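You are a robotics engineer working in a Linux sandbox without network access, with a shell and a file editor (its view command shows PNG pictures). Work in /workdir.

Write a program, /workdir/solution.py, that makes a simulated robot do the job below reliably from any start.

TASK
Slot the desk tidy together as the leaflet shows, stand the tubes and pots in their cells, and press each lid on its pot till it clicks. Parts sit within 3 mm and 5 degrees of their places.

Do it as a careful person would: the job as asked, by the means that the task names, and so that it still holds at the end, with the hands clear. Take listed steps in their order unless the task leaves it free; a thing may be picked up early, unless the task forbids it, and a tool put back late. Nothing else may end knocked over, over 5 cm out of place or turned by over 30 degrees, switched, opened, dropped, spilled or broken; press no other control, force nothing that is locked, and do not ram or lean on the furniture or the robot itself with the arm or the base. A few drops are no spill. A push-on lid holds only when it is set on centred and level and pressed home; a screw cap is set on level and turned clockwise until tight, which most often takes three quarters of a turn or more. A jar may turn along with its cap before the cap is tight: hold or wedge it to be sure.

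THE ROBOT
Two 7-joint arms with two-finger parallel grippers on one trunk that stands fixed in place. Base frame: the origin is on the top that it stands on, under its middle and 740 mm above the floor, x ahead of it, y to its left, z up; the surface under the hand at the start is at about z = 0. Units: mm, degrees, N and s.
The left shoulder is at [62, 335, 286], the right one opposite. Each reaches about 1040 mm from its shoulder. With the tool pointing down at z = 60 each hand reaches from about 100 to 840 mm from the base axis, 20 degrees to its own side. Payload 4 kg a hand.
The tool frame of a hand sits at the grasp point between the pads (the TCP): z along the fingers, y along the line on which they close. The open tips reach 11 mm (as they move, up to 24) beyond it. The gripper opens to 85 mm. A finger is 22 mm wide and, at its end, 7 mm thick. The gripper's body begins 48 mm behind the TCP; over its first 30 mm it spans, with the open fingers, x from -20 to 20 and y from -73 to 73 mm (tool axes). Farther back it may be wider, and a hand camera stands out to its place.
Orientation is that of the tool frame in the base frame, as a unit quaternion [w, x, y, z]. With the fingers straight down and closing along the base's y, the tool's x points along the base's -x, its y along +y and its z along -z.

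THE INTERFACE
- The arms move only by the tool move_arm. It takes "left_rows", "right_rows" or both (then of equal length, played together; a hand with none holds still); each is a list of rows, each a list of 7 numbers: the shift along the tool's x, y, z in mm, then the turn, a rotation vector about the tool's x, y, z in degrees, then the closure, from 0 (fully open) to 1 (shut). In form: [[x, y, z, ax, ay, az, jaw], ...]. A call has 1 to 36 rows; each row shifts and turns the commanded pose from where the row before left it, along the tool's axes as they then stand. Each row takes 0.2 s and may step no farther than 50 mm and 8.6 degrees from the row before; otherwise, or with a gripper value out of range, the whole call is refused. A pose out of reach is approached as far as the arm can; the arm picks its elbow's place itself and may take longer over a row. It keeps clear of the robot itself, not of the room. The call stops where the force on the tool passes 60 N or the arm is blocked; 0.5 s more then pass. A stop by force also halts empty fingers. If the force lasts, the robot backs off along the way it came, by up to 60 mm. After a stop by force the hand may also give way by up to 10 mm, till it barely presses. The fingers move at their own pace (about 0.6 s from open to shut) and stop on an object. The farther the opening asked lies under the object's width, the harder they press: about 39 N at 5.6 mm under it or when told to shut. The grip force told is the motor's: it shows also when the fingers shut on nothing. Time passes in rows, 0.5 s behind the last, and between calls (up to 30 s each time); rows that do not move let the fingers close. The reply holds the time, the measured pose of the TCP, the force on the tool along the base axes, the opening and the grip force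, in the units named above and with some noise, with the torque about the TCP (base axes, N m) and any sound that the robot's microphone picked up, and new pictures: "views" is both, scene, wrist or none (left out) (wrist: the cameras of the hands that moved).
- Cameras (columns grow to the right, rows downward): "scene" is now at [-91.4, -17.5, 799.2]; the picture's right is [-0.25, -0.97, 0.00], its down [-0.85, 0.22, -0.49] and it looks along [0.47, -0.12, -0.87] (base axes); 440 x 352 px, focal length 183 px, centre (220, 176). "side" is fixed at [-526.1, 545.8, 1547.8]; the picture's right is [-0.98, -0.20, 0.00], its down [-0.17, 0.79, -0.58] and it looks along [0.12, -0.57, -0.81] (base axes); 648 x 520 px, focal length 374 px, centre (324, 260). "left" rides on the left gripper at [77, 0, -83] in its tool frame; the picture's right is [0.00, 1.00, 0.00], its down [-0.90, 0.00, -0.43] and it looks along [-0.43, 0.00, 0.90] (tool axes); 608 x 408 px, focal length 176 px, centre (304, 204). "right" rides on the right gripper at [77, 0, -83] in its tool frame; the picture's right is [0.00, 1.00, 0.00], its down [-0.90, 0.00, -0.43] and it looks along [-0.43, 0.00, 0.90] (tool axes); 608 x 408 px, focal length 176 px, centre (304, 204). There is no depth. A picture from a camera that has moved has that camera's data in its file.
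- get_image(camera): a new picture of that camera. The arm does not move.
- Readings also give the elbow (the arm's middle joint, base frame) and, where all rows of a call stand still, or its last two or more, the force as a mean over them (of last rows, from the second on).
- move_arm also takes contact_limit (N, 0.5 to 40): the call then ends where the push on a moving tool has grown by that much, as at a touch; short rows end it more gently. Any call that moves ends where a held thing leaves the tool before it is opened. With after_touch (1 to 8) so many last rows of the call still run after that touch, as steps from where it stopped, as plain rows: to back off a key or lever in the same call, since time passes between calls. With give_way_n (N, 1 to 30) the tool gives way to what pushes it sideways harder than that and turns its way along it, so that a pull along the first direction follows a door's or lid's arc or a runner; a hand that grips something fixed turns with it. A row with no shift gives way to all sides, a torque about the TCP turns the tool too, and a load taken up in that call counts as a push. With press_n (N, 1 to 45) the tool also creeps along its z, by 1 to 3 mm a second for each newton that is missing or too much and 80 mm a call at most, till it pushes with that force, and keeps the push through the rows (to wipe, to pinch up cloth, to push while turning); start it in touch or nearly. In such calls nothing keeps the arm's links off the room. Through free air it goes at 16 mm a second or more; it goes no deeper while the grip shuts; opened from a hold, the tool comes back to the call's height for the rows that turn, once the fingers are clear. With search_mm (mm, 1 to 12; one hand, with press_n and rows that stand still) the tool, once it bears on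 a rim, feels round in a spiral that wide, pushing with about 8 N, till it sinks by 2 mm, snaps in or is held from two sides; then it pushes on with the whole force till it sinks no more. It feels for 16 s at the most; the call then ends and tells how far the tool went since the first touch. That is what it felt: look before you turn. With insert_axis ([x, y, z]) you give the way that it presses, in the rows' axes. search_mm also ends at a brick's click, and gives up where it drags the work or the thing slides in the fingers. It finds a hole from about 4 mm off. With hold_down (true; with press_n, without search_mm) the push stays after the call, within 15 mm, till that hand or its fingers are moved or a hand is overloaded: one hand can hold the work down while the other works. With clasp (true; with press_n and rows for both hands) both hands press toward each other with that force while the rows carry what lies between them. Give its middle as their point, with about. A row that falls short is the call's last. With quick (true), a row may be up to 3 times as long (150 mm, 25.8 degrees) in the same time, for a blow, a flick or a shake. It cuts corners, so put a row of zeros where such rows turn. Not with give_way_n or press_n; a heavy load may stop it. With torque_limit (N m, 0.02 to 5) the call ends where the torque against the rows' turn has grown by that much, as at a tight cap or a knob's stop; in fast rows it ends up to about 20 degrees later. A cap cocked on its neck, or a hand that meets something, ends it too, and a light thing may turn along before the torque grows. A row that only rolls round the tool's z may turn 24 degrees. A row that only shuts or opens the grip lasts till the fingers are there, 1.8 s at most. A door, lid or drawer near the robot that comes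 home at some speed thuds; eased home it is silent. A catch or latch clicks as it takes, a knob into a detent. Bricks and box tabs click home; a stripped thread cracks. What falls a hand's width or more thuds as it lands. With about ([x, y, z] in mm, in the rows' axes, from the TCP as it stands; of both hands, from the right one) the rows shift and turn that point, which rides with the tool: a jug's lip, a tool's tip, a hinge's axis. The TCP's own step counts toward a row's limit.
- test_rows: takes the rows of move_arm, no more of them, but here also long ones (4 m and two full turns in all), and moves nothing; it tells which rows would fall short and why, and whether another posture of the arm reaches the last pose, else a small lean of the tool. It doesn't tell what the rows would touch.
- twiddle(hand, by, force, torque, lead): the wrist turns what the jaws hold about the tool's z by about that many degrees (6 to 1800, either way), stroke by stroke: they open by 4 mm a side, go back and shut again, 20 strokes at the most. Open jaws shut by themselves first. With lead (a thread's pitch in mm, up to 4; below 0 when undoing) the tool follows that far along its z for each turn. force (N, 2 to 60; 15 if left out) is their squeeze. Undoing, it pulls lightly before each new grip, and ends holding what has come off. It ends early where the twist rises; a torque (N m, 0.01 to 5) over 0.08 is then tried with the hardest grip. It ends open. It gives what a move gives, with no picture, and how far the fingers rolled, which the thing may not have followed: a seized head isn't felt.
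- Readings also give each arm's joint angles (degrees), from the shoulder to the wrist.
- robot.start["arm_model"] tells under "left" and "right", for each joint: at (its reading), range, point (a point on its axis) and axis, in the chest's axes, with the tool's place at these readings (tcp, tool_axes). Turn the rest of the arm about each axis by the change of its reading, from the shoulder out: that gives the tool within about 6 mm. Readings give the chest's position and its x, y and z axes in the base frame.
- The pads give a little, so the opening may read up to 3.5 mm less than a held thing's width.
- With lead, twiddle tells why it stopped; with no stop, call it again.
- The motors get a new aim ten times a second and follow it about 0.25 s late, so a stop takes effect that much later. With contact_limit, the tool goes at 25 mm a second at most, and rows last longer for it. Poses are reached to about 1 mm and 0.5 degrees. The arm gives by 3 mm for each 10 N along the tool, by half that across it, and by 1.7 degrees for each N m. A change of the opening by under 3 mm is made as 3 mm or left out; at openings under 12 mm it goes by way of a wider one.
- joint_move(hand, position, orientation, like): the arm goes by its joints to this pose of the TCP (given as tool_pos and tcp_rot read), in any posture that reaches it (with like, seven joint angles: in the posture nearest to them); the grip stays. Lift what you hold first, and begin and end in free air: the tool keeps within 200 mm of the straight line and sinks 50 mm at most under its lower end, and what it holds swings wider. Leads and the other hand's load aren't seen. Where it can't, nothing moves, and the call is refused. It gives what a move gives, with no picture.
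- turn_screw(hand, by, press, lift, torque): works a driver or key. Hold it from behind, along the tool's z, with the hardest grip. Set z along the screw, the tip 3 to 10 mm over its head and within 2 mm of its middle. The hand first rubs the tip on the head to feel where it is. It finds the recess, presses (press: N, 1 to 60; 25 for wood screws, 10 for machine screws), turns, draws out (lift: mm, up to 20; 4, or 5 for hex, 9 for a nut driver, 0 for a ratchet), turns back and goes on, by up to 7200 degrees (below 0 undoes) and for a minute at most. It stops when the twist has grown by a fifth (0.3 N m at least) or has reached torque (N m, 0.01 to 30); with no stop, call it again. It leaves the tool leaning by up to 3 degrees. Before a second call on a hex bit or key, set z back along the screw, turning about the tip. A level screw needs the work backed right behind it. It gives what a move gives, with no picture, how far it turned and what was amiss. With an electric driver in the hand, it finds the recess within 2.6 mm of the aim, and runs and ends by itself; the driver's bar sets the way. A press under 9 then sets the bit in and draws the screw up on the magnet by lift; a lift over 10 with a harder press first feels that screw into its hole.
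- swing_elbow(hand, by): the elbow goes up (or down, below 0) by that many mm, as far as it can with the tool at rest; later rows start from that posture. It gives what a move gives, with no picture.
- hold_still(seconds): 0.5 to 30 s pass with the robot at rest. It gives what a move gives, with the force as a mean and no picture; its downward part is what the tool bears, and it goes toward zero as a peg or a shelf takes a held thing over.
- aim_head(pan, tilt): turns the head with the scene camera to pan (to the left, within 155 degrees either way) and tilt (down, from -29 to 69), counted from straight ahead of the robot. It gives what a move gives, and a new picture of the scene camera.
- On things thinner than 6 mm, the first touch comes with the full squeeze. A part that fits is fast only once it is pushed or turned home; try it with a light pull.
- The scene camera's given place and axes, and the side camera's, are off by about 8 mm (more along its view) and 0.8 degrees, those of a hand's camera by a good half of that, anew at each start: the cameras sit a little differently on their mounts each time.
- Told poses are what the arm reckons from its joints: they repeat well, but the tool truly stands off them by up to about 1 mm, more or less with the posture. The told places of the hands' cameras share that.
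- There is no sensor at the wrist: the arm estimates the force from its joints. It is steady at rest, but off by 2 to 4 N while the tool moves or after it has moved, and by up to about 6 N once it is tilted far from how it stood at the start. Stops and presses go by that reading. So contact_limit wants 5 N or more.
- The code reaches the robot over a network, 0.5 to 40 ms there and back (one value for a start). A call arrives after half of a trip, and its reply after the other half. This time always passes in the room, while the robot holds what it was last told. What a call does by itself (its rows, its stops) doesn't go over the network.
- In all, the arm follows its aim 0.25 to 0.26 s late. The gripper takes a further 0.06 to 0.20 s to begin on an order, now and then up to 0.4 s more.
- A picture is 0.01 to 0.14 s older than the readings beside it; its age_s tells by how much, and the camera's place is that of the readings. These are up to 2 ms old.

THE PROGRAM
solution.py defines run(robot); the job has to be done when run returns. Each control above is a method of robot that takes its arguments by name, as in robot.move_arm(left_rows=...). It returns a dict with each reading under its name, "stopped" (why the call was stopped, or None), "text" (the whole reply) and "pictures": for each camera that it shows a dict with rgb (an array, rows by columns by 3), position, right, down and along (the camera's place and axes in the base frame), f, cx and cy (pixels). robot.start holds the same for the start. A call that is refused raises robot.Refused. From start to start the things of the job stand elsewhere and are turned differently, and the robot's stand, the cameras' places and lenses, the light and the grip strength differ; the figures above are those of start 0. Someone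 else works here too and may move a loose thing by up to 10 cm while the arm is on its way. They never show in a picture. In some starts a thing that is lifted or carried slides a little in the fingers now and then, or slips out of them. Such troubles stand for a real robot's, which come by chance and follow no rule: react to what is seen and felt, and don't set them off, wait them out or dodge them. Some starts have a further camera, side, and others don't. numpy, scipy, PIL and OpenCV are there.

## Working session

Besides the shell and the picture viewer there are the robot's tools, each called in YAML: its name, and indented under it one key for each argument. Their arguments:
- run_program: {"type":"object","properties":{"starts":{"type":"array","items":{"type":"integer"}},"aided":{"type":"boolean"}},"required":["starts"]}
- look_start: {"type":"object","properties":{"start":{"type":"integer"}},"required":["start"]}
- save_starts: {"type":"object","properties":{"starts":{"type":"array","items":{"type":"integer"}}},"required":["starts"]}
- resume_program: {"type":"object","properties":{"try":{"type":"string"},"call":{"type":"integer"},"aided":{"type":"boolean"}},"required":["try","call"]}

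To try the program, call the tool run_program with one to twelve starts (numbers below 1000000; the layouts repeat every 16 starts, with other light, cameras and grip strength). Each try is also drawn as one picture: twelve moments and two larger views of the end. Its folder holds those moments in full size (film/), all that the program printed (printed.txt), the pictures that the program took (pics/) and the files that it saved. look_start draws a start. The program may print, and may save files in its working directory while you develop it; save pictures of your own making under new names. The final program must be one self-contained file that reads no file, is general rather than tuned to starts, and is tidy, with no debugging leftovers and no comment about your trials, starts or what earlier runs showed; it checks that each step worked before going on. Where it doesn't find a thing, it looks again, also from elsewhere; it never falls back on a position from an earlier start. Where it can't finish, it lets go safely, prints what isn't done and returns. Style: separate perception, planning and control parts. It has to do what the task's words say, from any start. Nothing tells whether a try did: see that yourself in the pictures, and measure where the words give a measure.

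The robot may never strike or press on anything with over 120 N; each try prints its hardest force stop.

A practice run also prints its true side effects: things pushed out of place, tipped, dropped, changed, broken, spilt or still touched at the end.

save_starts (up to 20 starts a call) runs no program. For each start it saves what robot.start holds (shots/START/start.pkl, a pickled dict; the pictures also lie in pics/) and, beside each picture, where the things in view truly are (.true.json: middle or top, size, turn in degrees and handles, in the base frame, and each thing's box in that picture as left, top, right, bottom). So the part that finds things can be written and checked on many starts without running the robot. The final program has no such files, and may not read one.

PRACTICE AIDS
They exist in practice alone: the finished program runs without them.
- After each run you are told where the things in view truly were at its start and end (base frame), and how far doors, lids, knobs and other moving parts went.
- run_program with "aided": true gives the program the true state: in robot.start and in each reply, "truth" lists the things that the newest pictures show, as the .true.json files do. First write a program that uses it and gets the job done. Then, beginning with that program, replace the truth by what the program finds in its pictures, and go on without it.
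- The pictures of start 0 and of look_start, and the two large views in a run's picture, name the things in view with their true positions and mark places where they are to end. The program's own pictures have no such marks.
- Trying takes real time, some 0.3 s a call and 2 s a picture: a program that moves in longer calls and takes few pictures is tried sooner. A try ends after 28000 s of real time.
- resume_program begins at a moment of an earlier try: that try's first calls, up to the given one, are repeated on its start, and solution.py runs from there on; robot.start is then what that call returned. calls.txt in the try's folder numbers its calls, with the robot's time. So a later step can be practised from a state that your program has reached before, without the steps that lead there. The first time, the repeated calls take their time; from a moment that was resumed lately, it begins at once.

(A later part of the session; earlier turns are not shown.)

```bash
cd /workdir; cat > dev/t2.py <<'E'
from dv import *
import time
NAME={p:p.name.replace(' tube',' pen tube').replace(' pot',' little pot' if p in POTS else ' pot') for p in PARTS}
for s in (16,20,21,28):
    V=views((12,s)); T=truth(s); b=T['grooved base']; base=level(*b['centre'][:2],0,b['yaw'])
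    S=[V[i] for i in (0,1,8,9)]
    t0=time.time()
    for r in RACKS:
        f=find_rack(S,r,base); print(s,r.name,f.pose.pos,round(f.pose.yaw,1),round(f.share(),2),'flip',round(fit_rack(S,r,spun(f.pose,180),r.panels).share(),2),'y',T['low slotted panel']['centre'][1])
    print(time.time()-t0); t0=time.time()
    A=Area(*TABLE)
    for p in TUBES+POTS+LIDS:
        F=find_round(S,p,A,8); t=T.get(NAME[p])
        print('  ',p.name,F[0][1].pos[:2]-(t['centre'][:2] if t else 0),' '.join(f"{f[0]:.2f}({f[2]:.2f},{f[3]:.2f})" for f in F[:3]))
    print(time.time()-t0)
E
python3 dev/t2.py
```

```text
16 rack of sloping panels [352.91 111.88   0.  ] -90.2 0.6 flip 0.45 y -100.0
16 rack of slotted panels [468.9  -99.82   0.  ] 0.1 0.52 flip 0.51 y -100.0
2.240727424621582
   purple tube [-0.11 -0.34] 0.36(0.50,0.71) 0.02(0.20,0.24) 0.02(0.18,0.28)
   teal tube [0.32 0.74] 0.38(0.56,0.74) 0.01(0.23,0.40) 0.01(0.18,0.21)
   blue tube [-0.17 -0.43] 0.76(0.64,0.84) 0.08(0.18,0.21) 0.03(0.30,0.42)
   yellow pot [-0.21  0.99] 0.64(0.62,0.82) 0.03(0.66,0.70) 0.02(0.17,0.25)
   orange pot [-1.23 -1.53] 0.48(0.66,0.70) 0.04(0.56,0.67) 0.02(0.17,0.25)
   red pot [-0.2   0.64] 0.36(0.56,0.67) 0.02(0.66,0.70) 0.01(0.17,0.25)
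   yellow pot lid [255.43  13.71] 0.69(0.75,0.81) 0.39(0.52,0.54) 0.31(0.42,0.37)
   orange pot lid [-1.69 -1.67] 0.84(0.77,0.97) 0.37(0.53,0.60) 0.07(0.38,0.38)
   red pot lid [ 0.55 -0.87] 0.69(0.73,0.96) 0.43(0.56,0.66) 0.01(0.77,0.94)
3.356476068496704
20 rack of sloping panels [356.24 212.53   0.  ] -89.9 0.69 flip 0.49 y 0.0
20 rack of slotted panels [471.2   -0.77   0.  ] -0.0 0.53 flip 0.46 y 0.0
2.0623629093170166
   purple tube [ 0.62 -0.58] 0.84(0.73,1.00) 0.01(0.22,0.47) 0.00(0.27,0.56)
   teal tube [ 1.03 -1.26] 0.76(0.64,0.95) 0.05(0.18,0.32) 0.01(0.19,0.41)
   blue tube [ 1.74 -1.52] 0.81(0.57,0.95) 0.01(0.25,0.49) 0.00(0.17,0.42)
   yellow pot [ 0.6  -0.72] 0.83(0.70,0.98) 0.02(0.60,0.99) 0.02(0.16,0.28)
   orange pot [ 0.48 -0.21] 0.91(0.60,0.99) 0.05(0.16,0.28) 0.05(0.81,1.00)
   red pot [ 0.45 -0.2 ] 0.80(0.81,1.00) 0.04(0.60,0.99) 0.02(0.16,0.28)
   yellow pot lid [504.49 274.45] 0.64(0.71,0.79) 0.41(0.51,0.63) 0.02(0.78,0.86)
   orange pot lid [ 0.66 -1.5 ] 0.82(0.80,0.88) 0.57(0.58,0.70) 0.11(0.43,0.48)
   red pot lid [ 0.4  -0.77] 0.68(0.73,0.96) 0.45(0.62,0.71) 0.02(0.81,0.91)
3.0969839096069336
21 rack of sloping panels [355.59 162.21   0.  ] -90.2 0.56 flip 0.42 y -50.0
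21 rack of slotted panels [470.84 -50.96   0.  ] -0.1 0.54 flip 0.52 y -50.0
2.066269874572754
   purple tube [ 0.38 -0.47] 0.32(0.63,0.87) 0.03(0.18,0.34) 0.00(0.19,0.40)
   teal tube [ 0.76 -1.39] 0.52(0.54,0.86) 0.03(0.20,0.30) 0.02(0.20,0.33)
   blue tube [ 0.35 -1.1 ] 0.76(0.57,0.96) 0.00(0.27,0.46) 0.00(0.16,0.27)
   yellow pot [-0.6  -1.05] 0.58(0.57,0.88) 0.06(0.17,0.44) 0.04(0.17,0.28)
   orange pot [ 0.05 -0.75] 0.65(0.64,0.86) 0.18(0.17,0.44) 0.06(0.17,0.28)
   red pot [ 0.56 -1.54] 0.72(0.75,0.96) 0.04(0.64,0.86) 0.00(0.18,0.36)
   yellow pot lid [499.41 195.26] 0.79(0.75,0.88) 0.42(0.40,0.43) 0.38(0.45,0.64)
   orange pot lid [ 0.69 -0.54] 0.79(0.71,0.89) 0.32(0.46,0.57) 0.11(0.41,0.58)
   red pot lid [ 1.64 -0.07] 0.70(0.72,0.95) 0.30(0.59,0.49) 0.02(0.47,0.60)
3.580014944076538
28 rack of sloping panels [356.59 111.55   0.  ] -90.0 0.67 flip 0.51 y -100.0
28 rack of slotted panels [ 471.02 -100.81    0.  ] 0.0 0.64 flip 0.59 y -100.0
2.101925849914551
   purple tube [ 0.46 -1.35] 0.60(0.78,1.00) 0.06(0.22,0.50) 0.04(0.25,0.55)
   teal tube [ 0.25 -1.36] 0.92(0.70,1.00) 0.14(0.22,0.41) 0.03(0.18,0.28)
   blue tube [-0.6 -2.2] 0.89(0.59,1.00) 0.09(0.17,0.34) 0.02(0.18,0.42)
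   yellow pot [-0.22  0.06] 0.70(0.70,1.00) 0.03(0.70,1.00) 0.00(0.19,0.37)
   orange pot [-0.21 -0.8 ] 0.70(0.70,1.00) 0.04(0.56,0.94) 0.01(0.19,0.47)
   red pot [-0.04 -0.71] 0.63(0.56,0.94) 0.02(0.70,1.00) 0.00(0.19,0.47)
   yellow pot lid [493.97  59.79] 0.76(0.80,0.94) 0.64(0.63,0.77) 0.34(0.38,0.39)
   orange pot lid [-0.11 -0.63] 0.55(0.61,0.77) 0.39(0.53,0.62) 0.13(0.41,0.49)
   red pot lid [-0.08 -0.61] 0.90(0.80,1.00) 0.41(0.55,0.68) 0.01(0.60,0.77)
3.194307804107666
```

```bash
cd /workdir; cat > dev/t2.py <<'E'
from dv import *
import time
ims=[]
for s in (16,20,21,28):
    V=views((12,s)); T=truth(s); b=T['grooved base']; base=level(*b['centre'][:2],0,b['yaw']);y=T['low slotted panel']['centre'][1]
    S=V[:16]
    for r,P in zip(RACKS,(level(355,y+212,0,-90),level(470,y,0,0))):
        f=fit_rack(S,r,P,r.panels); g=fit_rack(S,r,spun(f.pose,180),r.panels)
        print(s,r.name,f.pose.pos-P.pos,round(f.pose.yaw,1),round(f.share(),2),'flip',round(g.share(),2))
        # single approach views
        for v in V[16:]:
            if v.opening<15 and v.opening>13 and v.tool.pos[2]>150 and np.linalg.norm(v.tool.pos[:2]-P.pos[:2])<70:
                tt=[t for t in v.truth if 'panel' in t['name']]
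                left=[p for p in r.panels if any(np.linalg.norm(np.array(t['centre'][:2])-(P@r.seat(p)).pos[:2])<4 for t in tt)]
                f=fit_rack([v],r,P.nudged([1.5,1.5,0,0,0,0]),left); print('    ',len(left),f.pose.pos-P.pos,round(wrap(f.pose.yaw-P.yaw),1),round(f.share(),2),f.count())
                if s in(16,21) and len(left)==len(r.panels):
                    m=f.matches[0]; ims.append(pic(v,2.5,(170,20,470,300),pts=[(f.pose.apply(m.edges.points),(255,0,0)),(m.pixels,(0,255,255))]))
save('pics/m.png',ims,2)
E
python3 dev/t2.py
```

```text
16 rack of sloping panels [-1.75 -0.52  0.  ] -90.2 0.55 flip 0.45
     4 [-1.89 -0.12  0.  ] 0.2 0.79 130
     3 [1.63 0.3  0.  ] -0.0 0.5 69
     2 [2.2  0.44 0.  ] 0.1 0.47 64
     1 [1.78 0.65 0.  ] 0.2 0.56 83
16 rack of slotted panels [ 0.17 -0.51  0.  ] 0.2 0.47 flip 0.44
     3 [-0.89 -1.78  0.  ] 0.1 0.74 109
     2 [-0.69 -1.98  0.  ] 0.0 0.81 106
     1 [-0.5  3.2  0. ] 0.2 0.69 91
20 rack of sloping panels [1.02 0.99 0.  ] -90.2 0.58 flip 0.47
     4 [ 0.1  -0.02  0.  ] -0.0 0.59 89
     3 [ 1.89 -0.24  0.  ] 0.2 0.49 65
     1 [2.76 0.27 0.  ] -0.3 0.48 64
20 rack of slotted panels [ 1.61 -0.41  0.  ] 0.1 0.42 flip 0.38
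     3 [0.29 1.67 0.  ] -0.2 0.77 110
     2 [ 0.81 -1.43  0.  ] 0.3 0.75 98
     1 [0.89 3.35 0.  ] 0.5 0.63 82
21 rack of sloping panels [0.14 0.02 0.  ] -90.3 0.52 flip 0.42
     4 [-0.1  -0.41  0.  ] 0.1 0.58 83
     3 [ 0.65 -0.34  0.  ] -0.3 0.5 68
     2 [2.18 0.79 0.  ] 0.1 0.59 66
     1 [1.43 0.32 0.  ] 0.5 0.41 53
21 rack of slotted panels [ 1.87 -0.32  0.  ] -0.0 0.45 flip 0.43
     3 [ 0.95 -1.01  0.  ] 0.2 0.7 100
     2 [ 1.39 -1.38  0.  ] 0.3 0.68 86
     1 [ 0.84 -1.26  0.  ] 0.4 0.75 99
28 rack of sloping panels [ 0.03 -0.41  0.  ] -90.2 0.56 flip 0.43
     4 [ 1.58 -0.88  0.  ] -0.2 0.68 101
     3 [ 1.65 -0.64  0.  ] 0.0 0.73 102
     2 [-0.99 -0.28  0.  ] -0.1 0.72 93
     1 [ 3.05 -0.11  0.  ] -0.0 0.62 88
28 rack of slotted panels [ 1.55 -0.62  0.  ] -0.1 0.51 flip 0.48
     3 [-0.46  2.63  0.  ] -0.1 0.57 53
     2 [0.51 2.2  0.  ] 0.2 0.62 80
     1 [0.44 2.38 0.  ] 0.2 0.69 100
```

View /workdir/pics/m.png

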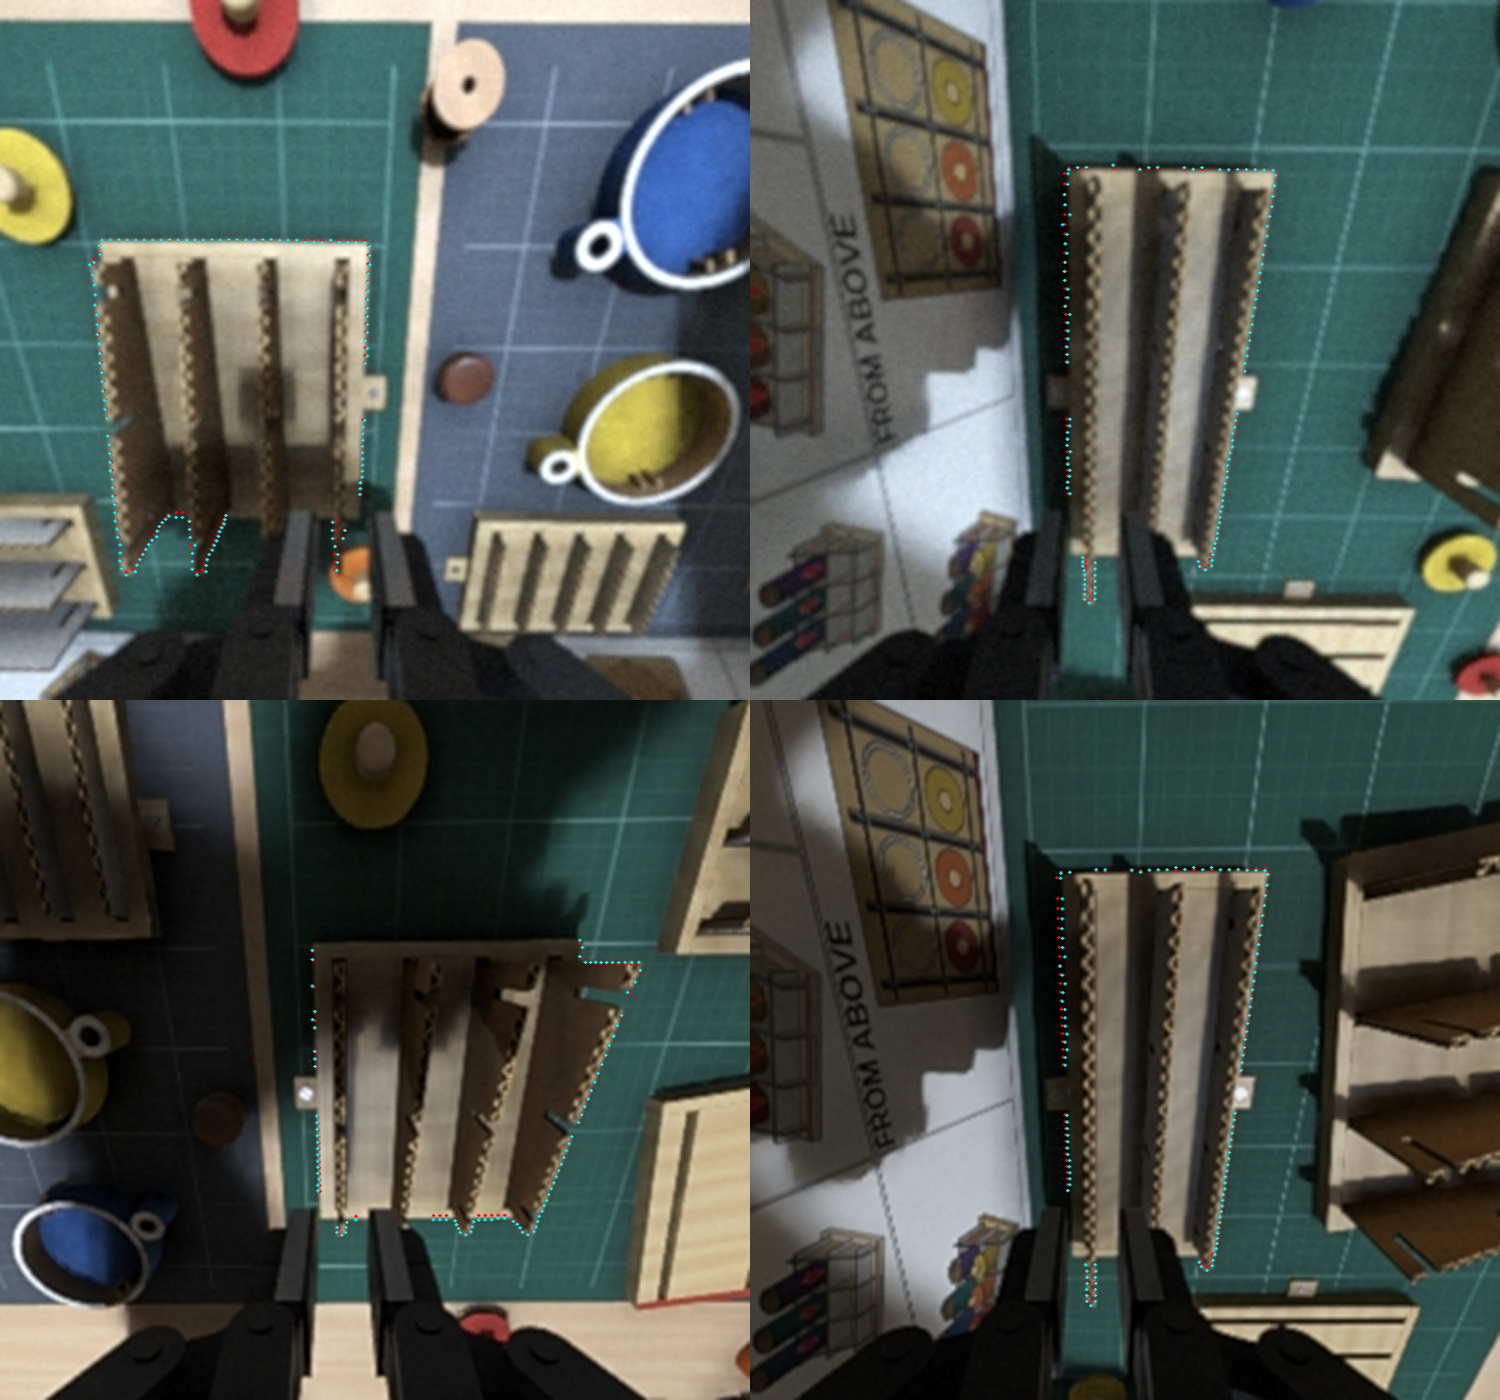

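```bash
cd /workdir; cat > dev/t2.py <<'E'
from dv import *
import time
def tray_edges(half,z=RACK_TOP,mix=(0.6,0.4,0)):
    c=block(half,0.0)[[0,2,6,4]]+z*UP
    return sum(line_edge(a+3*unit(b-a),b-3*unit(b-a),unit((a+b)*[1,1,0]),mix,i,3) for i,(a,b) in enumerate(zip(c,np.roll(c,-1,0))))
ims=[]
for s in (16,20,21,28):
    V=views((12,s)); T=truth(s); b=T['grooved base']; base=level(*b['centre'][:2],0,b['yaw']);y=T['low slotted panel']['centre'][1]
    S=V[:16]
    for r,P in zip(RACKS,(level(355,y+212,0,-90),level(470,y,0,0))):
        E=tray_edges(r.half)
        def bl(ps): return [Solid((P@r.seat(p)).apply(p.corners())) for p in ps]
        f=fit_edges(S,E,P,blockers=bl(r.panels),reaches=(3,2,2))
        print(s,r.name,P.local(f.pose.pos),round(f.pose.yaw,1),round(f.share(),2), 'misfit per side',[round(float(np.median(np.concatenate([m.misfit(f.pose)[m.edges.label==k] for m in f.matches]))),2) for k in range(4)])
        for i,v in enumerate(V):
            if i>=16 and v.opening<15 and v.opening>13 and v.tool.pos[2]>150 and np.linalg.norm(v.tool.pos[:2]-P.pos[:2])<70:
                tt=[t for t in v.truth if 'panel' in t['name']]
                left=[p for p in r.panels if any(np.linalg.norm(np.array(t['centre'][:2])-(P@r.seat(p)).pos[:2])<4 for t in tt)]
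                o=''
                for w in ([v],[V[i+1]],V[i:i+2]):
                    f=fit_edges(w,E,P.nudged([1.5,1.5,0,0,0,0]),blockers=bl(left),reaches=(4,2,2)); o+=f'{P.local(f.pose.pos)[:2]} {wrap(f.pose.yaw-P.yaw):.1f} {f.share():.2f} {f.count()} | '
                print('    ',len(left),o)
E
python3 dev/t2.py
```

```text
16 rack of sloping panels [-0.56 -1.6   0.  ] -90.1 0.76 misfit per side [0.34, -0.96, 0.1, -0.23]
     4 [ 0.34 -1.32] -0.1 0.87 88 | [ 0.53 -0.9 ] 0.0 0.90 62 | [ 0.45 -0.98] 0.0 0.89 150 | 
     3 [-0.2  -1.39] -0.0 0.91 91 | [0.14 2.21] -0.1 0.51 43 | [ 0.02 -1.25] -0.0 0.95 175 | 
     2 [-0.12 -1.48] -0.1 0.89 116 | [-0.59 -1.1 ] 0.0 0.98 84 | [-0.4  -1.17] 0.0 0.93 199 | 
     1 [-0.7  -1.92] 0.1 0.80 127 | [-1.18  2.14] 0.1 0.58 65 | [-1.   -1.24] 0.1 0.86 235 | 
16 rack of slotted panels [ 1.76 -0.94  0.  ] 0.2 0.59 misfit per side [-0.11, -1.11, 1.62, -0.3]
     3 [-1.38 -1.42] -0.3 0.81 127 | [-2.47  1.02] 4.5 0.24 15 | [-1.66 -1.33] -0.3 0.79 168 | 
     2 [-1.68 -1.23] 0.0 0.57 86 | [-1.8  2.6] 0.1 0.67 48 | [-1.73 -1.26] 0.0 0.70 158 | 
     1 [-1.43 -1.19] 0.1 0.60 96 | [-0.62  2.63] 1.8 0.35 37 | [-0.24 -1.09] 0.8 0.52 140 | 
20 rack of sloping panels [-2.24  0.73  0.  ] -90.3 0.67 misfit per side [0.4, -0.31, 0.05, -0.23]
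     4 [0.12 1.16] 0.1 0.86 90 | [0.11 1.04] 0.1 0.84 59 | [0.11 1.07] 0.1 0.85 149 | 
     3 [-0.36  1.2 ] 0.0 0.89 91 | [-0.51  1.01] 0.1 0.97 84 | [-0.47  1.06] 0.1 0.93 174 | 
     1 [-0.76  1.26] 0.1 0.64 102 | [-0.87  1.24] -0.0 0.70 82 | [-0.81  1.24] 0.0 0.67 184 | 
20 rack of slotted panels [ 2.75 -0.63  0.  ] 0.2 0.48 misfit per side [0.19, -1.02, 1.62, -0.21]
     3 [-1.11  1.09] -0.2 0.74 78 | [-1.26  0.64] -0.1 0.95 57 | [-0.95  0.77] 0.1 0.66 139 | 
     2 [-0.44 -0.89] -0.1 0.56 83 | [-0.51  4.  ] 0.1 0.70 50 | [-0.46 -0.69] 0.0 0.68 153 | 
     1 [-0.36 -0.7 ] 0.1 0.59 93 | [0.84 5.21] 1.4 0.50 51 | [ 0.12 -0.65] 0.1 0.60 159 | 
21 rack of sloping panels [-0.89 -0.36  0.  ] -90.1 0.64 misfit per side [0.48, -1.09, -0.0, -0.17]
     4 [0.44 1.37] 0.0 0.85 85 | [-0.08  1.34] -0.0 0.79 56 | [0.22 1.35] 0.1 0.83 141 | 
     3 [0.03 1.08] -0.1 0.91 90 | [-0.79  1.28] -0.0 0.86 75 | [-0.52  1.24] -0.1 0.88 162 | 
     2 [-0.38  1.23] 0.0 0.86 97 | [-1.06  1.39] -0.0 0.98 83 | [-0.85  1.36] 0.1 0.90 178 | 
     1 [-0.73  1.1 ] -0.1 0.76 123 | [-1.49  1.38] 0.0 0.96 109 | [-1.23  1.31] 0.1 0.83 230 | 
21 rack of slotted panels [ 2.73 -1.54  0.  ] -0.0 0.63 misfit per side [0.02, -1.35, 1.53, -0.17]
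     3 [-0.94 -0.28] -0.1 0.69 77 | [-1.02 -0.28] -0.1 0.95 55 | [-0.82 -0.29] -0.2 0.64 133 | 
     2 [-0.43 -0.48] -0.1 0.59 86 | [-0.56 -0.23] -0.0 0.89 67 | [-0.52 -0.28] -0.1 0.69 153 | 
     1 [-0.51 -0.27] -0.0 0.61 96 | [3.58 2.75] -0.2 0.42 47 | [ 2.11 -0.23] 0.3 0.51 136 | 
28 rack of sloping panels [-0.38 -0.58  0.  ] -90.4 0.76 misfit per side [0.42, -1.26, 0.04, -0.19]
     4 [1.03 1.08] -0.1 0.79 83 | [0.66 0.73] -0.1 0.84 58 | [0.82 0.78] -0.1 0.80 139 | 
     3 [0.69 1.07] 0.0 0.88 90 | [0.54 0.46] 0.0 0.92 80 | [0.58 0.53] 0.0 0.88 169 | 
     2 [ 0.35 -0.59] -0.0 0.85 116 | [-0.02 -0.41] 0.0 0.98 86 | [ 0.1  -0.44] 0.0 0.90 200 | 
     1 [-0.15 -0.31] 0.0 0.79 127 | [-0.5  -0.42] 0.1 0.91 107 | [-0.39 -0.4 ] 0.0 0.84 235 | 
28 rack of slotted panels [ 2.43 -0.76  0.  ] -0.1 0.71 misfit per side [0.07, -0.43, 1.67, -0.87]
     3 [-1.52 -1.19] -0.0 0.82 82 | [-1.46  3.  ] 0.2 0.70 37 | [-1.42 -1.04] 0.1 0.78 135 | 
     2 [-0.99 -1.26] -0.1 0.58 88 | [-1.08  3.88] 0.1 0.69 51 | [-1.04 -1.17] 0.0 0.70 159 | 
     1 [-0.74 -1.31] -0.0 0.56 96 | [2.26 2.43] 0.1 0.61 72 | [ 1.84 -1.2 ] 0.1 0.55 161 | 
```

```bash
cd /workdir; cat > dev/t2.py <<'E'
from dv import *
ims=[]
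for s,idx in ((16,(46,100)),(21,(46,)),(28,(46,))):
    V=views((12,s)); T=truth(s); y=T['low slotted panel']['centre'][1]
    for r,P in zip(RACKS,(level(355,y+212,0,-90),level(470,y,0,0))):
        c=[]
        for i,v in enumerate(V):
            if i<16: continue
            tt=[t for t in v.truth if 'panel' in t['name'] and np.linalg.norm(np.array(t['centre'][:2])-P.pos[:2])<70]
            pts=P.apply(block(r.half,14))
            if len(tt)<=1 and v.sees(pts).sum()>=6: c.append((v.grain(P.pos),i))
        c.sort(); print(s,r.name,c[:4])
        for g,i in c[:1]:
            ims.append(flat(V[i],P.shifted(14*UP),(-75,75),(-115,115),3.4,gain=1.5))
save('pics/m.png',ims,3)
E
python3 dev/t2.py
```

```text
16 rack of sloping panels [(np.float64(1.1857837110616825), 45), (np.float64(1.1989244992227337), 51), (np.float64(1.2364936011679102), 49), (np.float64(1.306985139938688), 43)]
16 rack of slotted panels [(np.float64(0.9967975453778771), 86), (np.float64(1.1556586894132284), 97), (np.float64(1.1963133132479056), 99), (np.float64(1.2030680609374669), 63)]
21 rack of sloping panels [(np.float64(1.1186462966396933), 118), (np.float64(1.2014739891102053), 112), (np.float64(1.2346649329927575), 33), (np.float64(1.2490557973337477), 39)]
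21 rack of slotted panels [(np.float64(1.011646870524735), 62), (np.float64(1.0603339933773253), 63), (np.float64(1.0939428045702289), 125), (np.float64(1.097691232086586), 56)]
28 rack of sloping panels [(np.float64(0.9073752484892651), 36), (np.float64(1.1860648587639198), 38), (np.float64(1.251237888836203), 126), (np.float64(1.3455508848668314), 74)]
28 rack of slotted panels [(np.float64(0.7997970873483294), 53), (np.float64(0.9637147297578177), 56), (np.float64(1.041553639464807), 63), (np.float64(1.0944416653086197), 50)]
```

View /workdir/pics/m.png

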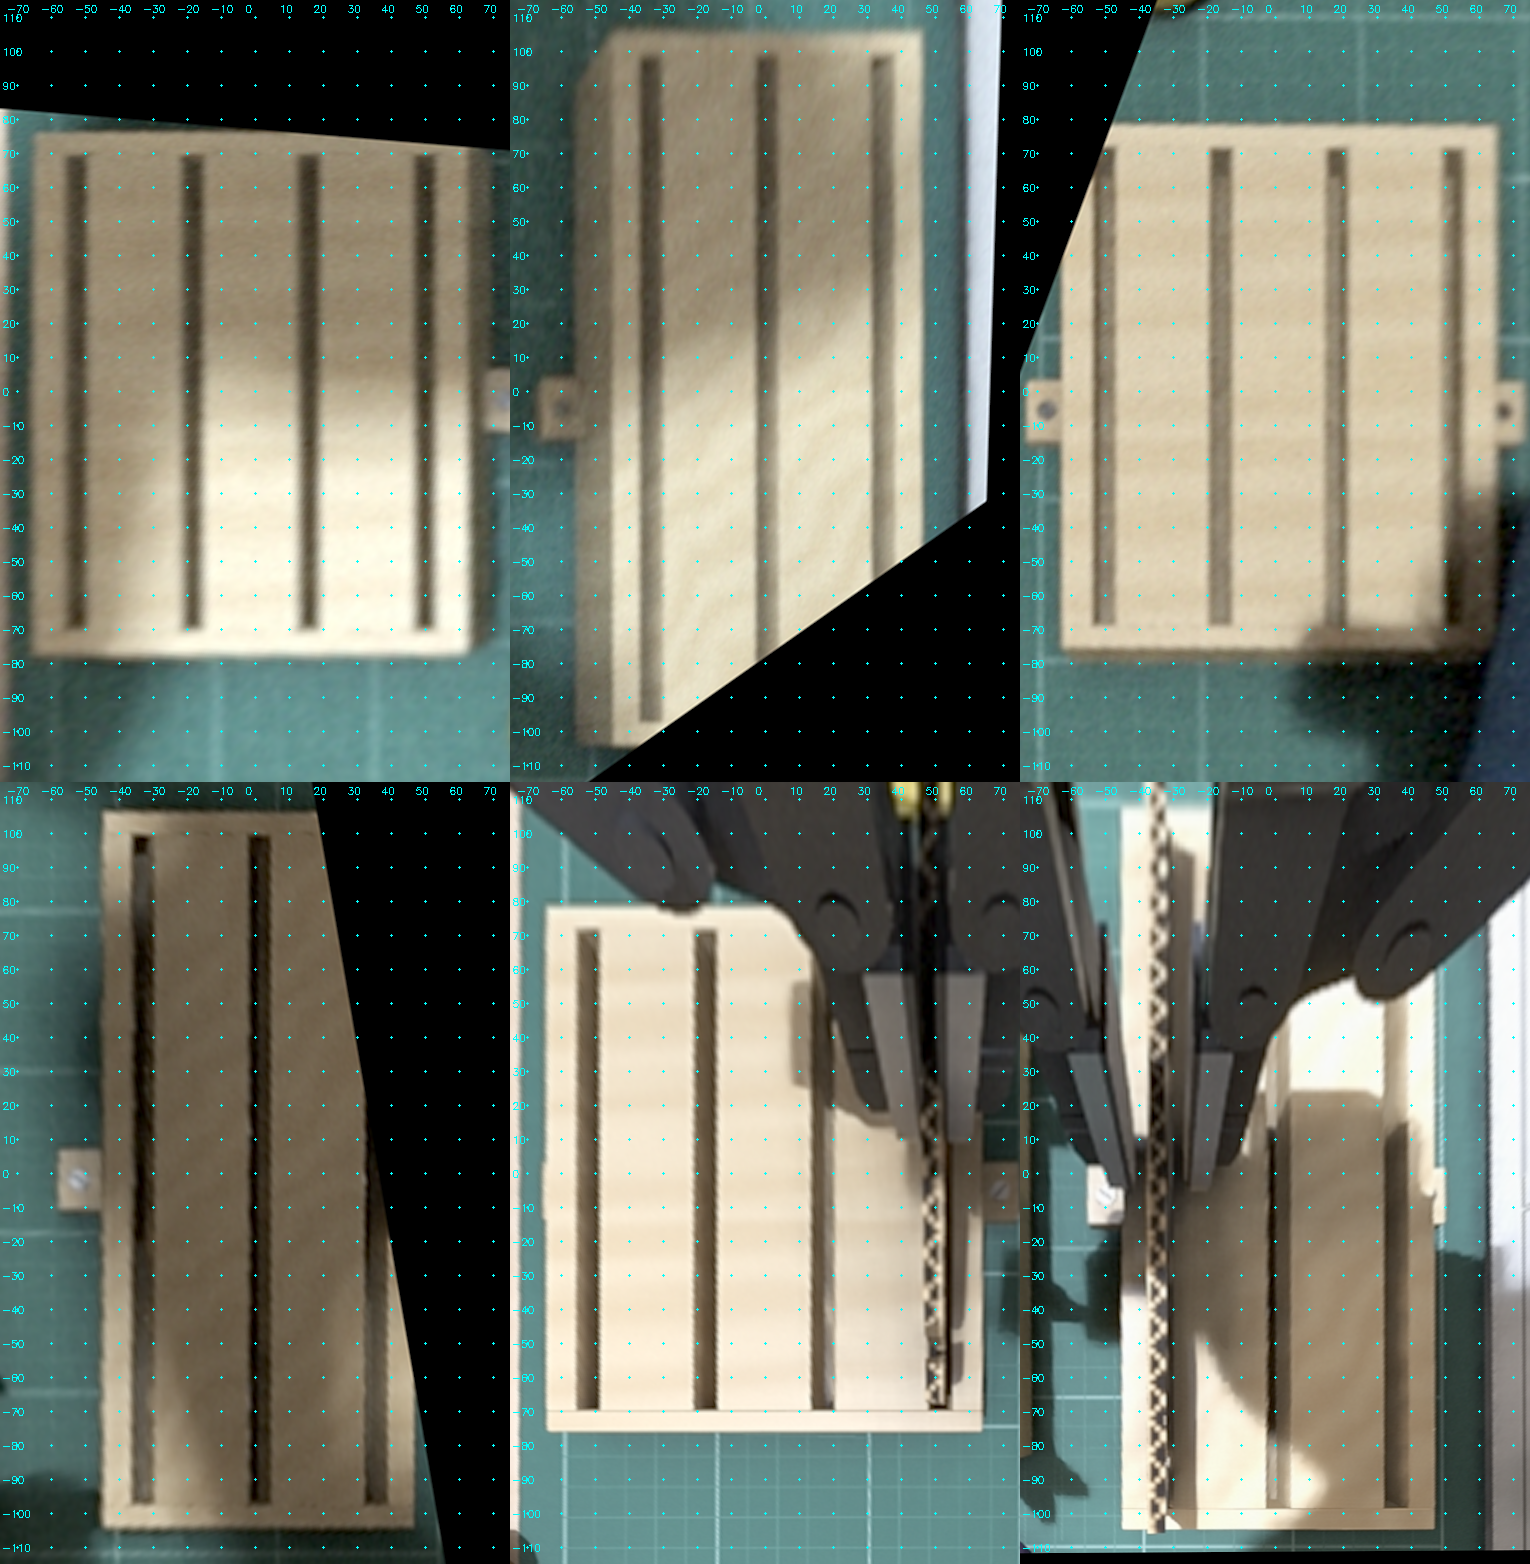

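```bash
cd /workdir; sed -i 's/(64.0, 75.5), SLOPING/(63.3, 76.6), SLOPING/; s/(47.0, 103.5), SLOTTED/(46.0, 104.6), SLOTTED/' dev/src/10_kit.py; cat > dev/t2.py <<'E'
from dv import *
import time
def tray_edges(half,z=RACK_TOP,mix=(0.6,0.4,0)):
    c=block(half,0.0)[[0,2,6,4]]+z*UP
    return sum(line_edge(a+3*unit(b-a),b-3*unit(b-a),unit((a+b)*[1,1,0]),mix,i,3) for i,(a,b) in enumerate(zip(c,np.roll(c,-1,0))))
ims=[]
for s in (16,20,21,28):
    V=views((12,s)); T=truth(s); b=T['grooved base']; base=level(*b['centre'][:2],0,b['yaw']);y=T['low slotted panel']['centre'][1]
    S=V[:16]
    for r,P in zip(RACKS,(level(355,y+212,0,-90),level(470,y,0,0))):
        E=tray_edges(r.half)
        def bl(ps): return [Solid((P@r.seat(p)).apply(p.corners())) for p in ps]
        f=fit_edges(S,E,P,blockers=bl(r.panels),reaches=(3,2,2))
        f1=fit_rack(S,r,P,r.panels); g=fit_rack(S,r,spun(f.pose,180),r.panels)
        print(s,r.name,P.local(f.pose.pos),round(f.pose.yaw,1),round(f.share(),2), 'misfit per side',[round(float(np.median(np.concatenate([m.misfit(f.pose)[m.edges.label==k] for m in f.matches]))),2) for k in range(4)],'sil',P.local(f1.pose.pos),round(f1.share(),2),round(g.share(),2))
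        for i,v in enumerate(V):
            if i>=16 and v.opening<15 and v.opening>13 and v.tool.pos[2]>150 and np.linalg.norm(v.tool.pos[:2]-P.pos[:2])<70:
                tt=[t for t in v.truth if 'panel' in t['name']]
                left=[p for p in r.panels if any(np.linalg.norm(np.array(t['centre'][:2])-(P@r.seat(p)).pos[:2])<4 for t in tt)]
                o='';G=P.nudged([1.5,1.5,0,0,0,0])
                for w in ([v],[V[i+1]],V[i:i+2]):
                    f=fit_edges(w,E,G,blockers=bl(left),reaches=(4,2,2)); G=f.pose; o+=f'{P.local(f.pose.pos)[:2]} {wrap(f.pose.yaw-P.yaw):.1f} {f.share():.2f} {f.count()} | '
                print('    ',len(left),o)
E
python3 dev/t2.py
```

```text
16 rack of sloping panels [-0.08 -0.67  0.  ] -90.1 0.81 misfit per side [-0.09, -0.11, -0.04, -0.12] sil [ 0.73 -1.07  0.  ] 0.6 0.5
     4 [-0.35 -0.22] -0.0 0.93 94 | [-0.17  0.2 ] 0.0 0.90 61 | [-0.25  0.12] 0.0 0.93 156 | 
     3 [-0.89 -0.26] -0.0 0.98 98 | [-0.6 -0.1] -0.1 0.96 82 | [-0.69 -0.14] -0.0 0.97 180 | 
     2 [-0.58 -0.32] 0.0 0.98 119 | [-1.3   0.01] 0.0 0.98 83 | [-1.05 -0.07] 0.0 0.92 186 | 
     1 [-1.08 -0.78] 0.0 0.94 148 | [-1.88 -0.06] 0.0 0.73 84 | [-1.45 -0.15] 0.1 0.76 206 | 
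16 rack of slotted panels [ 0.63 -0.22  0.  ] 0.2 0.71 misfit per side [-0.03, -0.1, 1.47, -0.14] sil [-0.63 -0.26  0.  ] 0.57 0.52
     3 [-1.19 -0.29] -0.0 0.98 83 | [-1.2  -0.15] 0.1 0.98 58 | [-1.18 -0.21] 0.0 0.97 139 | 
     2 [-0.87 -0.15] 0.0 0.97 145 | [-0.77 -0.16] 0.1 0.92 73 | [-0.82 -0.15] 0.1 0.96 218 | 
     1 [-0.57 -0.08] 0.0 0.98 164 | [-0.28  0.28] 0.1 0.91 97 | [-0.41  0.23] 0.1 0.95 263 | 
20 rack of sloping panels [-1.65  1.11  0.  ] -90.2 0.69 misfit per side [-0.27, 0.36, -0.01, 0.12] sil [-0.5   1.09  0.  ] 0.63 0.51
     4 [-0.59  0.06] 0.1 0.99 105 | [-0.61 -0.07] 0.0 0.86 59 | [-0.6  -0.04] 0.1 0.94 164 | 
     3 [-1.04  0.09] -0.0 1.00 100 | [-1.21 -0.09] 0.1 0.95 82 | [-1.17 -0.05] 0.1 0.97 181 | 
     1 [-0.32  0.13] -0.0 0.77 122 | [-0.09  0.14] -0.0 0.55 64 | [-0.19  0.14] -0.0 0.67 184 | 
20 rack of slotted panels [1.56 0.19 0.  ] 0.2 0.61 misfit per side [0.27, -0.11, 0.45, -0.09] sil [1.05 0.1  0.  ] 0.51 0.46
     3 [-0.18 -0.01] -0.1 0.96 82 | [-0.27 -0.47] -0.1 0.95 57 | [-0.23 -0.37] -0.1 0.96 139 | 
     2 [0.64 0.22] 0.0 0.92 137 | [0.52 0.46] 0.1 0.93 71 | [0.56 0.42] 0.0 0.92 209 | 
     1 [0.72 0.41] 0.1 0.96 153 | [1.26 0.47] 0.1 0.90 95 | [1.11 0.46] 0.1 0.93 245 | 
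21 rack of sloping panels [-0.27  0.67  0.  ] -90.1 0.69 misfit per side [-0.09, -0.28, -0.04, -0.14] sil [0.33 0.5  0.  ] 0.57 0.47
     4 [-0.28  0.24] 0.0 0.98 98 | [-0.78  0.24] 0.0 0.84 58 | [-0.5   0.24] 0.1 0.92 156 | 
     3 [-0.66 -0.03] -0.1 1.00 96 | [-1.49  0.18] -0.0 0.91 77 | [-1.22  0.13] -0.0 0.94 170 | 
     2 [-1.01  0.1 ] 0.1 0.95 102 | [-1.77  0.29] -0.0 0.95 81 | [-1.58  0.25] 0.1 0.95 179 | 
     1 [-0.94 -0.  ] -0.0 0.91 146 | [-2.29  0.28] 0.0 0.77 85 | [-1.01  0.2 ] -0.1 0.77 209 | 
21 rack of slotted panels [ 1.66 -0.47  0.  ] -0.0 0.76 misfit per side [0.05, -0.32, 0.47, -0.13] sil [ 0.97 -0.15  0.  ] 0.55 0.49
     3 [-0.01  0.82] -0.1 0.98 82 | [-0.06  0.83] -0.0 0.95 56 | [-0.03  0.82] -0.1 0.97 138 | 
     2 [0.8  0.63] 0.0 0.97 144 | [0.46 0.88] -0.0 0.93 70 | [0.57 0.83] -0.1 0.95 211 | 
     1 [0.76 0.84] 0.1 0.98 163 | [1.15 0.9 ] 0.1 0.93 99 | [0.97 0.89] 0.1 0.92 252 | 
28 rack of sloping panels [0.27 0.3  0.  ] -90.4 0.86 misfit per side [-0.14, -0.26, 0.01, -0.06] sil [0.91 0.14 0.  ] 0.66 0.52
     4 [0.32 0.01] -0.1 0.94 94 | [-0.04 -0.37] -0.1 0.85 58 | [ 0.13 -0.29] -0.1 0.91 153 | 
     3 [ 0.   -0.03] 0.0 1.00 98 | [-0.16 -0.65] 0.0 0.92 80 | [-0.11 -0.56] 0.0 0.95 176 | 
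     2 [-0.06  0.5 ] 0.1 0.98 120 | [-0.72  0.7 ] 0.0 0.99 87 | [-0.51  0.66] 0.0 0.91 189 | 
     1 [-0.35  0.78] 0.1 0.96 149 | [-1.22  0.68] 0.1 0.74 85 | [-0.81  0.7 ] 0.1 0.78 212 | 
28 rack of slotted panels [ 1.39 -1.25  0.  ] -0.1 0.87 misfit per side [0.09, -0.12, 0.6, -0.05] sil [ 0.67 -1.27  0.  ] 0.62 0.55
     3 [-0.55 -0.09] -0.1 1.00 87 | [-0.44  0.12] 0.1 0.93 53 | [-0.46  0.06] 0.1 0.97 140 | 
     2 [ 0.14 -0.16] 0.0 0.97 146 | [-0.06 -0.04] 0.1 0.90 71 | [ 0.01 -0.06] 0.0 0.95 217 | 
     1 [ 0.36 -0.21] 0.0 0.98 170 | [ 0.79 -0.08] 0.0 0.93 111 | [ 0.68 -0.1 ] 0.1 0.96 281 | 
```

```bash
cd /workdir; cat > dev/t2.py <<'E'
from dv import *
ims=[]
for s in (16,20,28):
    V=views((12,s)); S=[V[i] for i in (0,1,8,9)]; A=Area(*TABLE)
    for p in LIDS:
        F=find_round(S,p,A,8)
        for f in F[:2]:
            row=[cv2.putText(flat(v,f[1].shifted(9*UP),(-50,50),(-50,50),1.25,grid=0),f'{f[0]:.2f}',(2,12),0,0.4,(255,255,255)) for v in S]
            ims.append(np.hstack(row))
save('pics/m.png',ims,2)
E
python3 dev/t2.py
```

```text
(no output)
```

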